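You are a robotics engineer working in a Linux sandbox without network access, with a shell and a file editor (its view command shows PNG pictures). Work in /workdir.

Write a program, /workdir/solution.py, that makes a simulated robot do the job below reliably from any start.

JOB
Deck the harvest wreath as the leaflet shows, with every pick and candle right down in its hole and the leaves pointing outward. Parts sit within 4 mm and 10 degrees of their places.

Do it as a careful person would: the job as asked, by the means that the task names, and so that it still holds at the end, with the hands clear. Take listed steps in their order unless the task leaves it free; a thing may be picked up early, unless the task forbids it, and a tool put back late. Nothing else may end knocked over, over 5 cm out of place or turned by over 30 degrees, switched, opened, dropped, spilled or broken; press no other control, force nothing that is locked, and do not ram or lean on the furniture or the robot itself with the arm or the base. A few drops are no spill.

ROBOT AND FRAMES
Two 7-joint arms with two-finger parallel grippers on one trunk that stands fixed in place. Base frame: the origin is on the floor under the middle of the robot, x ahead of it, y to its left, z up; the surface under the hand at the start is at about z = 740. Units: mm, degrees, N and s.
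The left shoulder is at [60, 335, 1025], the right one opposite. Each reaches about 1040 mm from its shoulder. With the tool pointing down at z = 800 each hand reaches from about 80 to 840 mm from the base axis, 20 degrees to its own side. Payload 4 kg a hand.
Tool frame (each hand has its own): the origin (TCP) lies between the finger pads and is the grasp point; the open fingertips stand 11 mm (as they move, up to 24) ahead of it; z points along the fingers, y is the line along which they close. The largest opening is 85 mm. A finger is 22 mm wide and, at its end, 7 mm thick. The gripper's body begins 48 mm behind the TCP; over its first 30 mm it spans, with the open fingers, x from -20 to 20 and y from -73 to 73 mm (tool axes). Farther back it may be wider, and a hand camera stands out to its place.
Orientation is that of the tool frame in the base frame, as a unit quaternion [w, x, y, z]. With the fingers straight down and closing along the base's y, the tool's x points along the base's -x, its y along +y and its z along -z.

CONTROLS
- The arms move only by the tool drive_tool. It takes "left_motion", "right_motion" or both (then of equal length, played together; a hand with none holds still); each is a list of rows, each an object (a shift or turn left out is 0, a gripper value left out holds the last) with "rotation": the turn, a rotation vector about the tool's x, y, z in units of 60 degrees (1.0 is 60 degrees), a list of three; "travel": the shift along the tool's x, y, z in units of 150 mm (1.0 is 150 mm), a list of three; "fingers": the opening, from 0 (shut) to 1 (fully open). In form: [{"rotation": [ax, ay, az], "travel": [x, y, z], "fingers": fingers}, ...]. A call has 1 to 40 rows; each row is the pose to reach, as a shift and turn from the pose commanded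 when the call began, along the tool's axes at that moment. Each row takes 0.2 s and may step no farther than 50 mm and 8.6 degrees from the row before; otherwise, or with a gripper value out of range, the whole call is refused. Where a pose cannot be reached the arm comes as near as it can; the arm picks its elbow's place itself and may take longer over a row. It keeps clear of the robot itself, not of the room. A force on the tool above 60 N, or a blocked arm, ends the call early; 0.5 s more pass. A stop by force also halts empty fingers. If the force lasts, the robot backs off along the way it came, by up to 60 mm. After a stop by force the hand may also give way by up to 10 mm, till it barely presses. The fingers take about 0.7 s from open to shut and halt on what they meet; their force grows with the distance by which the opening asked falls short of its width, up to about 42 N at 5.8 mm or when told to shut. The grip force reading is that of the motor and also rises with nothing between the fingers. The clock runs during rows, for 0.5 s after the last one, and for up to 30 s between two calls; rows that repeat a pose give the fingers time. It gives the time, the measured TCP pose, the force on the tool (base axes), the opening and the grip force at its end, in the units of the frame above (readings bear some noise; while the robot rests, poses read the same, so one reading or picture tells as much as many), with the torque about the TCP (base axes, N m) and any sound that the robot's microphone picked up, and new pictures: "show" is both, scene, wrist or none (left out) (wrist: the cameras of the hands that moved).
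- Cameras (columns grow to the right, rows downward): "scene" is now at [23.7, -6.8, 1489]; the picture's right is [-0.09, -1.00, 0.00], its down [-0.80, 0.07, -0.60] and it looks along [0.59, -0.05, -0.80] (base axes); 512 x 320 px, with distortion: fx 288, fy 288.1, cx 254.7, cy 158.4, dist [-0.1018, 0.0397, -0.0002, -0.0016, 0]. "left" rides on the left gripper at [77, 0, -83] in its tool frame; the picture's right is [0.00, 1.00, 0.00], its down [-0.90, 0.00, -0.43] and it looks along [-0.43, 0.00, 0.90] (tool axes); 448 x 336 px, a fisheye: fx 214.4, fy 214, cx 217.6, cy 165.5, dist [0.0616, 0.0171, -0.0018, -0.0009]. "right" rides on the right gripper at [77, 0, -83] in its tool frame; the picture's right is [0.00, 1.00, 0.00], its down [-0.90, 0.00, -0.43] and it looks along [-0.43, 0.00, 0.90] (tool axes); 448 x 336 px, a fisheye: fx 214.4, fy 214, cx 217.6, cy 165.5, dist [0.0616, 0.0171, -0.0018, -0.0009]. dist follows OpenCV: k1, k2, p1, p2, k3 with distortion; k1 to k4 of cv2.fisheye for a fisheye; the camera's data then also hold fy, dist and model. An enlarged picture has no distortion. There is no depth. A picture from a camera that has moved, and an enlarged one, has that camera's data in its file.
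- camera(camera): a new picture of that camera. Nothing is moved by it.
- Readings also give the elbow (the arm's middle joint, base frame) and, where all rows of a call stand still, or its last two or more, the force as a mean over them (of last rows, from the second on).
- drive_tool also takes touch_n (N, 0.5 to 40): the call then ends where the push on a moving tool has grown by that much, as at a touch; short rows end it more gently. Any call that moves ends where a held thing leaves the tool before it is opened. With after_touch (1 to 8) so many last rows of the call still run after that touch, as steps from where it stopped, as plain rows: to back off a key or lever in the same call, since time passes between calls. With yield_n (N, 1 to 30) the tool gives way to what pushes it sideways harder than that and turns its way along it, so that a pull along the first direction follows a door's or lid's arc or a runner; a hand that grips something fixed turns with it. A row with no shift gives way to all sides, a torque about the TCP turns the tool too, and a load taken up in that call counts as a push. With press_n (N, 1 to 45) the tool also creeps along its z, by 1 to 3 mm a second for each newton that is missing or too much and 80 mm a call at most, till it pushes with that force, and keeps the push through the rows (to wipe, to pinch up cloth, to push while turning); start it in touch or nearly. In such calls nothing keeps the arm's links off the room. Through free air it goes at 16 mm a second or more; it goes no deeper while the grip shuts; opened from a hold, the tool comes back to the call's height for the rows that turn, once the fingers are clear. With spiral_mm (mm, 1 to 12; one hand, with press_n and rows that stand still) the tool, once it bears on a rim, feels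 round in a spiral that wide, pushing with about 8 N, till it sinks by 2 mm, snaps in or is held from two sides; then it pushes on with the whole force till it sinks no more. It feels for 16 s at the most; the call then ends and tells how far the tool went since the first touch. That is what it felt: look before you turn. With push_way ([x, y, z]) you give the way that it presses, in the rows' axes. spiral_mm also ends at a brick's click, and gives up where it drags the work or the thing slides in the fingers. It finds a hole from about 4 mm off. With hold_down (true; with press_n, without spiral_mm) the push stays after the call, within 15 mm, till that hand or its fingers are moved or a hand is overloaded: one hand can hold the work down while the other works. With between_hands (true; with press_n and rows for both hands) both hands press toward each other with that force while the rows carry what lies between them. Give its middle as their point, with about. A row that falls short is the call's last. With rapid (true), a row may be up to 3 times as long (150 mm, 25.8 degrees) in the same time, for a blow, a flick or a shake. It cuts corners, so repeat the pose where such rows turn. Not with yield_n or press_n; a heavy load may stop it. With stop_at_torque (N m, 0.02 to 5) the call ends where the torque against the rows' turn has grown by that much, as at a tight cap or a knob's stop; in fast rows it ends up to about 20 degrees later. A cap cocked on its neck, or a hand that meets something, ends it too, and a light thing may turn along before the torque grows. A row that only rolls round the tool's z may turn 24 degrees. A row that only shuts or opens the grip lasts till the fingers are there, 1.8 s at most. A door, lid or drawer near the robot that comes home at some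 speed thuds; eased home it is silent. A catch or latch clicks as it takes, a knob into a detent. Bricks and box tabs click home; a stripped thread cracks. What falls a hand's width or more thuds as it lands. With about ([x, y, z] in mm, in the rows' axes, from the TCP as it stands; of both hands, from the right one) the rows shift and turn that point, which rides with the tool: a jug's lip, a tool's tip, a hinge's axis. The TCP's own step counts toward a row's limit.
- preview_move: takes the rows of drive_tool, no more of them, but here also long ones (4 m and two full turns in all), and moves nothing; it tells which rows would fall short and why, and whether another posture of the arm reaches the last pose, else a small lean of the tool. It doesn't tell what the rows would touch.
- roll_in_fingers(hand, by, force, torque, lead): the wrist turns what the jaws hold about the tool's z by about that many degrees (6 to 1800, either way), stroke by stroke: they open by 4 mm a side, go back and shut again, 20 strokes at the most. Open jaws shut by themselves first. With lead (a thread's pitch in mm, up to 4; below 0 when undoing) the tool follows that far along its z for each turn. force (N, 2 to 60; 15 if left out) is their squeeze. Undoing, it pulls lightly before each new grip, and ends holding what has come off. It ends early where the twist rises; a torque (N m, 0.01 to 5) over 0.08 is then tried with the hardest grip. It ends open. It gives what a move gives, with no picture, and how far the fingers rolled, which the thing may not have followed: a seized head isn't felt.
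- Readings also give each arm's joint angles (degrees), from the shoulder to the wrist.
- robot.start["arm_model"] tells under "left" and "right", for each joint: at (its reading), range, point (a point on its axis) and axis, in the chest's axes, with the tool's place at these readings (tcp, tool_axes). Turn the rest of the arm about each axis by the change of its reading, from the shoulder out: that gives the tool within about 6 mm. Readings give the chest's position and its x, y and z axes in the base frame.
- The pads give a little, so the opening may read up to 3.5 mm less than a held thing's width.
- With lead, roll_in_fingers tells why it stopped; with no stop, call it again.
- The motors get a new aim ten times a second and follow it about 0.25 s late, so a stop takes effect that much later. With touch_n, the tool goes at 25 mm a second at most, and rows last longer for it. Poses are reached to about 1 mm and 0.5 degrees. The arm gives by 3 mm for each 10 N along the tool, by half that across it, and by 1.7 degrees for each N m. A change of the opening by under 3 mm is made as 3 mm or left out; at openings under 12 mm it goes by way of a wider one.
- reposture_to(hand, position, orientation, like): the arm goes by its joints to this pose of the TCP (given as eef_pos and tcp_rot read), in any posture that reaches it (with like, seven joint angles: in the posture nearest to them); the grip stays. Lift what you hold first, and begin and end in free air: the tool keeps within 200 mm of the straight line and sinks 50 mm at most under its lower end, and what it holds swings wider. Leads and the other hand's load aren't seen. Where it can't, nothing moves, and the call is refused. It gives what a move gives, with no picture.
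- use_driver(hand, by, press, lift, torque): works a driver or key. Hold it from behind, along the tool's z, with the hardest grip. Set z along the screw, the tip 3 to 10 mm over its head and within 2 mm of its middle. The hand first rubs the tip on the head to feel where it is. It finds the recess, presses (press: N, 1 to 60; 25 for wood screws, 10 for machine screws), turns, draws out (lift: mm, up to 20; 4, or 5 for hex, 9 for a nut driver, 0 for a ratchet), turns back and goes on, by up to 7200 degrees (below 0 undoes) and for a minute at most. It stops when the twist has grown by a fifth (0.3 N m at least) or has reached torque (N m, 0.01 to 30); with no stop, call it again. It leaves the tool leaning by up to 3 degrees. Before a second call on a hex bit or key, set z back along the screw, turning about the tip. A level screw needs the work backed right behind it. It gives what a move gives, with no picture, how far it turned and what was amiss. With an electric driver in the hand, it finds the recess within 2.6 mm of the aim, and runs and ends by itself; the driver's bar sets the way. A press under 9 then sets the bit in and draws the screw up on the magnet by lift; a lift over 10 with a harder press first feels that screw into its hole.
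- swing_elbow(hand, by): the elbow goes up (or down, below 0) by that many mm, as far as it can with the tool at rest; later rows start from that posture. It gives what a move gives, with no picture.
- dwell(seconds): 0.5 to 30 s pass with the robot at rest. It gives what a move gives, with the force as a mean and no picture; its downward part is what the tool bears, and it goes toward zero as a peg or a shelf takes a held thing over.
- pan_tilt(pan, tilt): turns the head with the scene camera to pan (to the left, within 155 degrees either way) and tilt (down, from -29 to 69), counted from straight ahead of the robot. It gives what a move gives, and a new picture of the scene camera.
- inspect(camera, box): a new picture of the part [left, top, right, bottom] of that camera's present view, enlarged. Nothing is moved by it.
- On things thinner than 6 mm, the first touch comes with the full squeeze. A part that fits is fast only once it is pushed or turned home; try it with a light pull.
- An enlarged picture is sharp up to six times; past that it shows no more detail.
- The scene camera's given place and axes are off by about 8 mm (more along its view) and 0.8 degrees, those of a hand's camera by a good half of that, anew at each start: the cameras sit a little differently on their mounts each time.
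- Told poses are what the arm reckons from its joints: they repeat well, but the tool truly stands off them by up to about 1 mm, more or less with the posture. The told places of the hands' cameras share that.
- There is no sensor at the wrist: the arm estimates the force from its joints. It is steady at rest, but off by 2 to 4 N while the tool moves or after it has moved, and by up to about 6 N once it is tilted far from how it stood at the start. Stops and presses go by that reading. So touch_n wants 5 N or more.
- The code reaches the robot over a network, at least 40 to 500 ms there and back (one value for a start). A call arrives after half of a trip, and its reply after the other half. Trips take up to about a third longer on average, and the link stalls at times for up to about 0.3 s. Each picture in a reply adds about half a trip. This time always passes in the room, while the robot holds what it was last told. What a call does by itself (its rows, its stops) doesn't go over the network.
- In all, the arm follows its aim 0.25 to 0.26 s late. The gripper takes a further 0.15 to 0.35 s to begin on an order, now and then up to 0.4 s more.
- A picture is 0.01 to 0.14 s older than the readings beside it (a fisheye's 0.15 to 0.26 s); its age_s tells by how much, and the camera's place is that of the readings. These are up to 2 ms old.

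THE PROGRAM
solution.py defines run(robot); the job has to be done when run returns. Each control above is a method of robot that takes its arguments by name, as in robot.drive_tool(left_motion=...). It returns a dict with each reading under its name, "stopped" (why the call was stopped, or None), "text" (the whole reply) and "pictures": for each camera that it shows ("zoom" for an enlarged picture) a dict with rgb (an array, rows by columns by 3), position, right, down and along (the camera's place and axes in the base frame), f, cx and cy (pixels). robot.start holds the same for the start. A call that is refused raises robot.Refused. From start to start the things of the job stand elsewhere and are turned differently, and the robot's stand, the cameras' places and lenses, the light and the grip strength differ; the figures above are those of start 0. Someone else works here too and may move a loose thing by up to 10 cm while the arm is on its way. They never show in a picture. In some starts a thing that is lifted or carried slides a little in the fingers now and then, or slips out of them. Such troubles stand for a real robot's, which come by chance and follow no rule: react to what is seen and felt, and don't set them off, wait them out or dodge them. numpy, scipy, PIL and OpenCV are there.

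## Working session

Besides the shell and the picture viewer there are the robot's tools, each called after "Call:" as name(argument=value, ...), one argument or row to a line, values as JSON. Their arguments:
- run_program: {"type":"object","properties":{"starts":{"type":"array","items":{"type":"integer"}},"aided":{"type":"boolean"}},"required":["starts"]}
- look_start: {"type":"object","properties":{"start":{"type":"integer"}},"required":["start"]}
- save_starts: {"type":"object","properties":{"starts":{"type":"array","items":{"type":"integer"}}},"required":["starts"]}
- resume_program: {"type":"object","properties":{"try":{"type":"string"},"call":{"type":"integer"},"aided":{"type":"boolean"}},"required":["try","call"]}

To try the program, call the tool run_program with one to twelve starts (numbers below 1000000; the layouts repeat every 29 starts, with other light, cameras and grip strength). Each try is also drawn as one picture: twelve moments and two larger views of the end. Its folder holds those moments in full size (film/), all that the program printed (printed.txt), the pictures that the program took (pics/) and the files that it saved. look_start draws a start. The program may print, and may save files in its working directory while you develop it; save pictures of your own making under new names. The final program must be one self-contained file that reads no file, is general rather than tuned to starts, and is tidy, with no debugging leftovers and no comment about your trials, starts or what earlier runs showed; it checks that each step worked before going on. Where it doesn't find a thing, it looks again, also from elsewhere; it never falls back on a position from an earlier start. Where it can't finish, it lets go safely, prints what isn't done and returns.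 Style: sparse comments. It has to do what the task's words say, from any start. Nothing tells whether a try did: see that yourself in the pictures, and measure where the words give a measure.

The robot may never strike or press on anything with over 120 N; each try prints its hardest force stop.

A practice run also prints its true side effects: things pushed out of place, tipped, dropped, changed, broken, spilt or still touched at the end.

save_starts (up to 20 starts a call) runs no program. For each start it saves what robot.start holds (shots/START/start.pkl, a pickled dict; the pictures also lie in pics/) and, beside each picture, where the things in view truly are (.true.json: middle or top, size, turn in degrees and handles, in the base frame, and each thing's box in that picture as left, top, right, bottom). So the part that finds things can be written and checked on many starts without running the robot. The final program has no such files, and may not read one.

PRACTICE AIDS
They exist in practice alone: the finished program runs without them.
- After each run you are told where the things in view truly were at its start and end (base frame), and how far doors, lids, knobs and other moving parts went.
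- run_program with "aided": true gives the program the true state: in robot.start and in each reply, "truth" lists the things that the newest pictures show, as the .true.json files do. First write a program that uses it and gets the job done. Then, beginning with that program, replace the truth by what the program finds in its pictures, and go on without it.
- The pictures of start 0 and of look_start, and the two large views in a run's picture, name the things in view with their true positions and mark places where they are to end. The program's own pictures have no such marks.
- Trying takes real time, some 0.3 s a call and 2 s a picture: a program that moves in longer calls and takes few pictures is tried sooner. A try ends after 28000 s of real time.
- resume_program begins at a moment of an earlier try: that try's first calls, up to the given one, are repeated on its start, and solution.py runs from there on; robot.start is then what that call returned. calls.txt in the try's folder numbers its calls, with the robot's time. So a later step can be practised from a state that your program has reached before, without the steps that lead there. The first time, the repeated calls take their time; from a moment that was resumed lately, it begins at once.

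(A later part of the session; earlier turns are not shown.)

View /workdir/v/s3002.png

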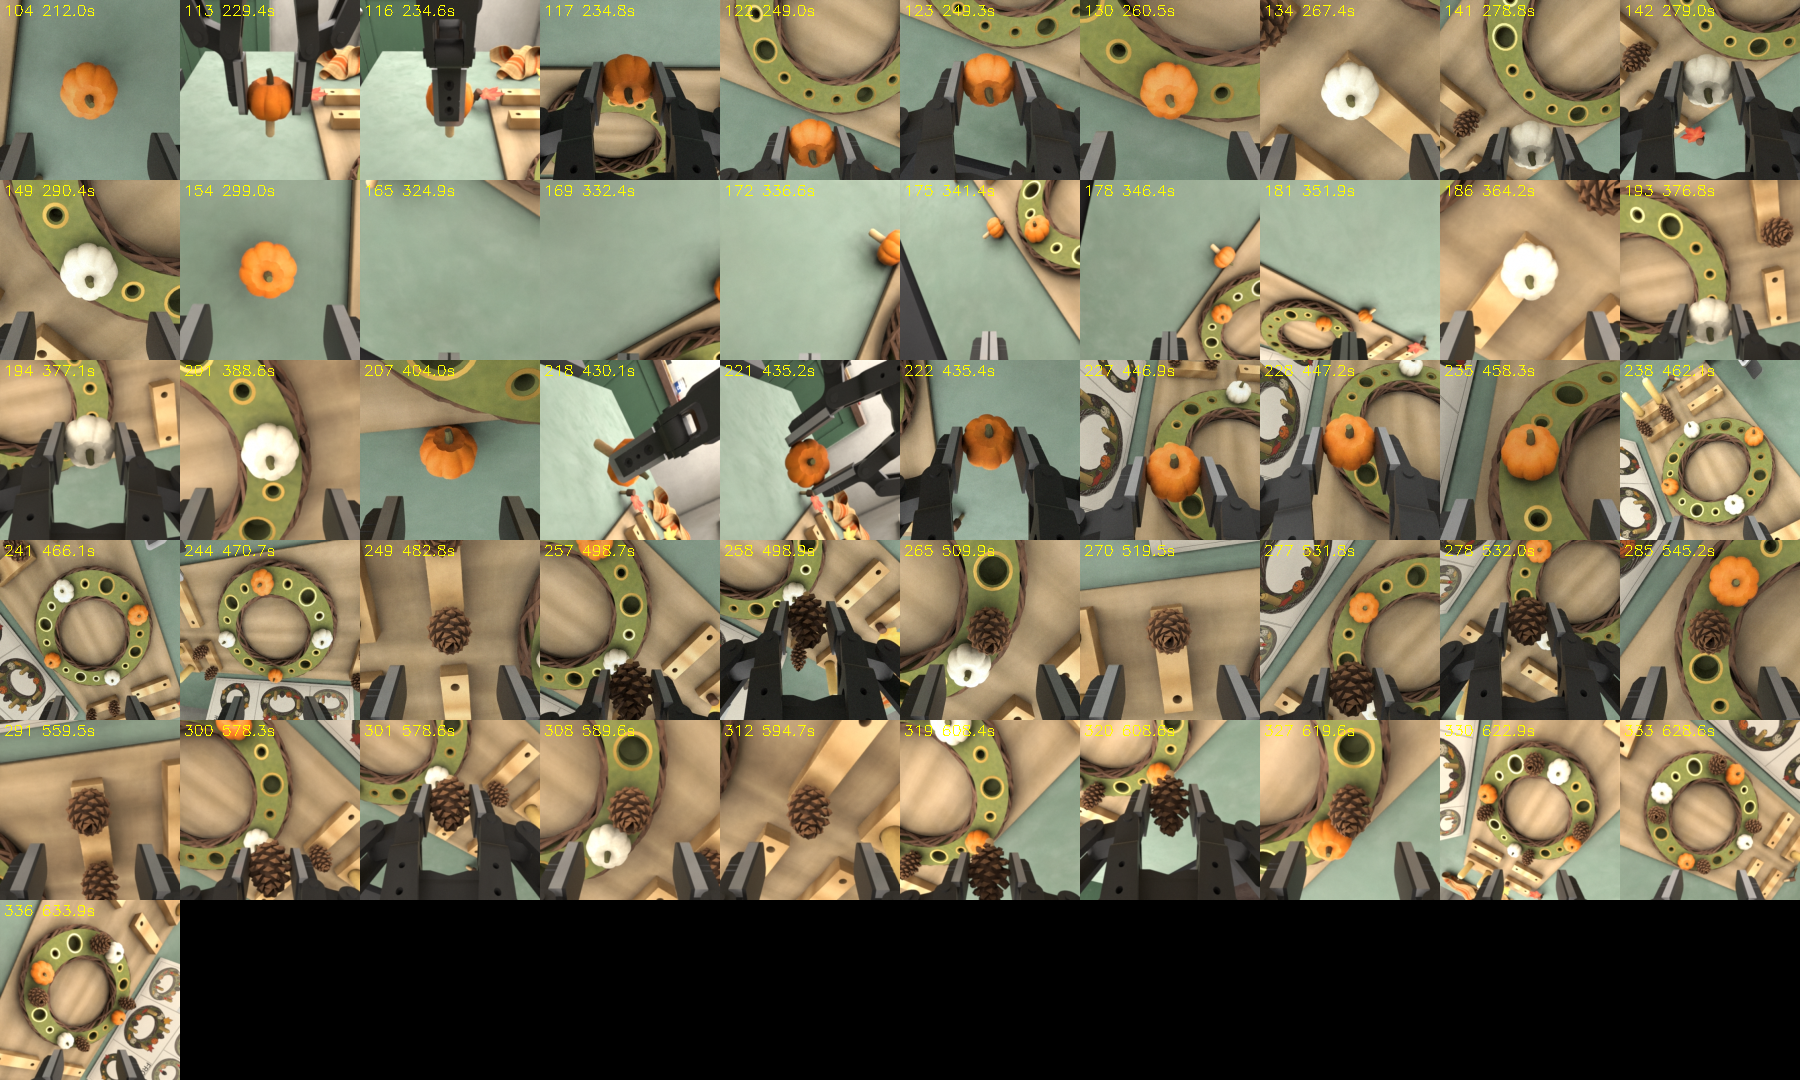

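View /workdir/v/s3006.png

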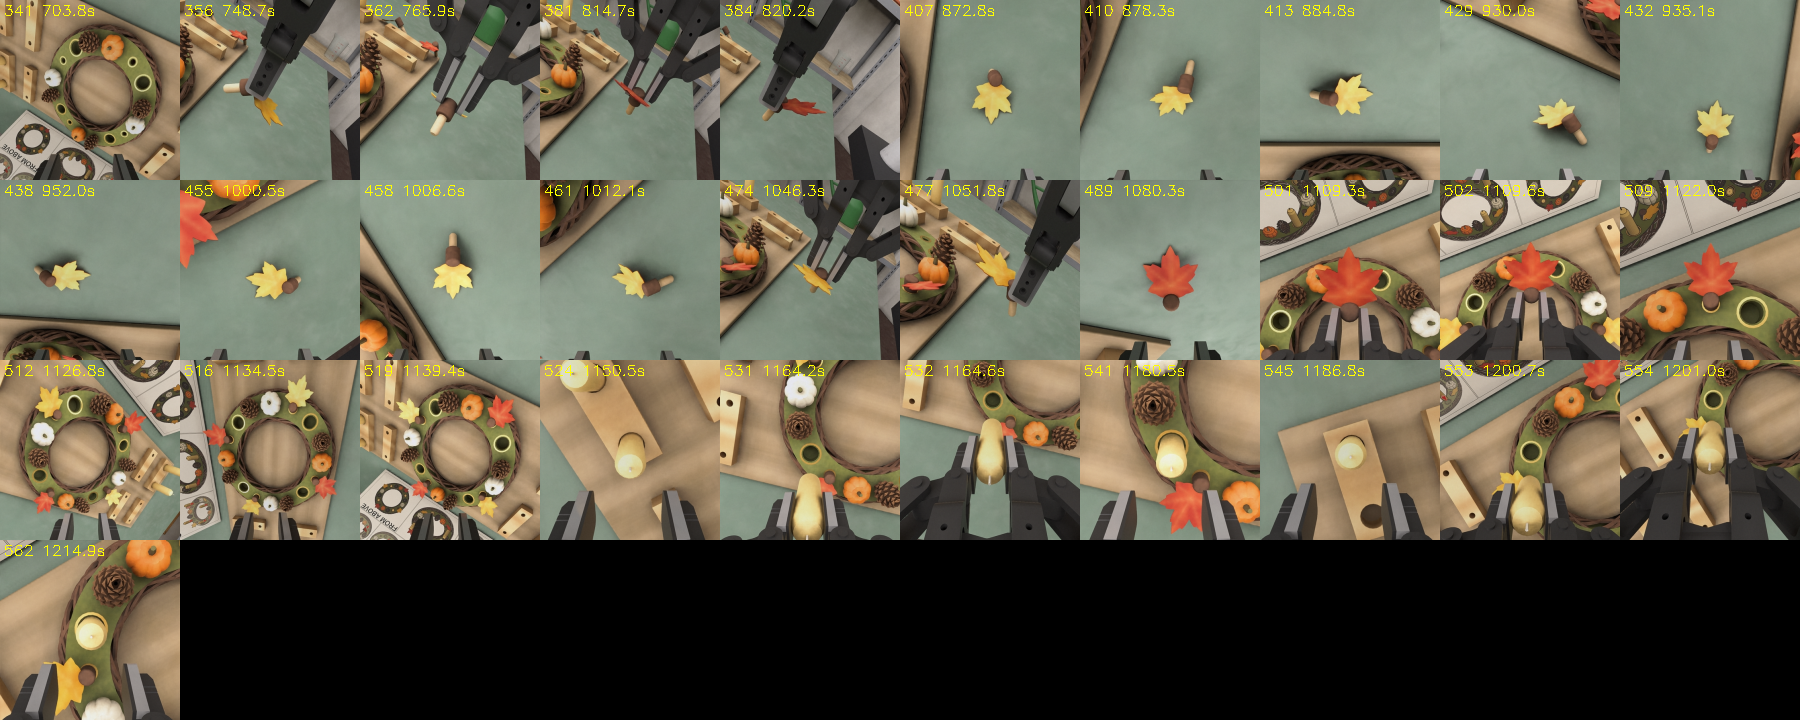

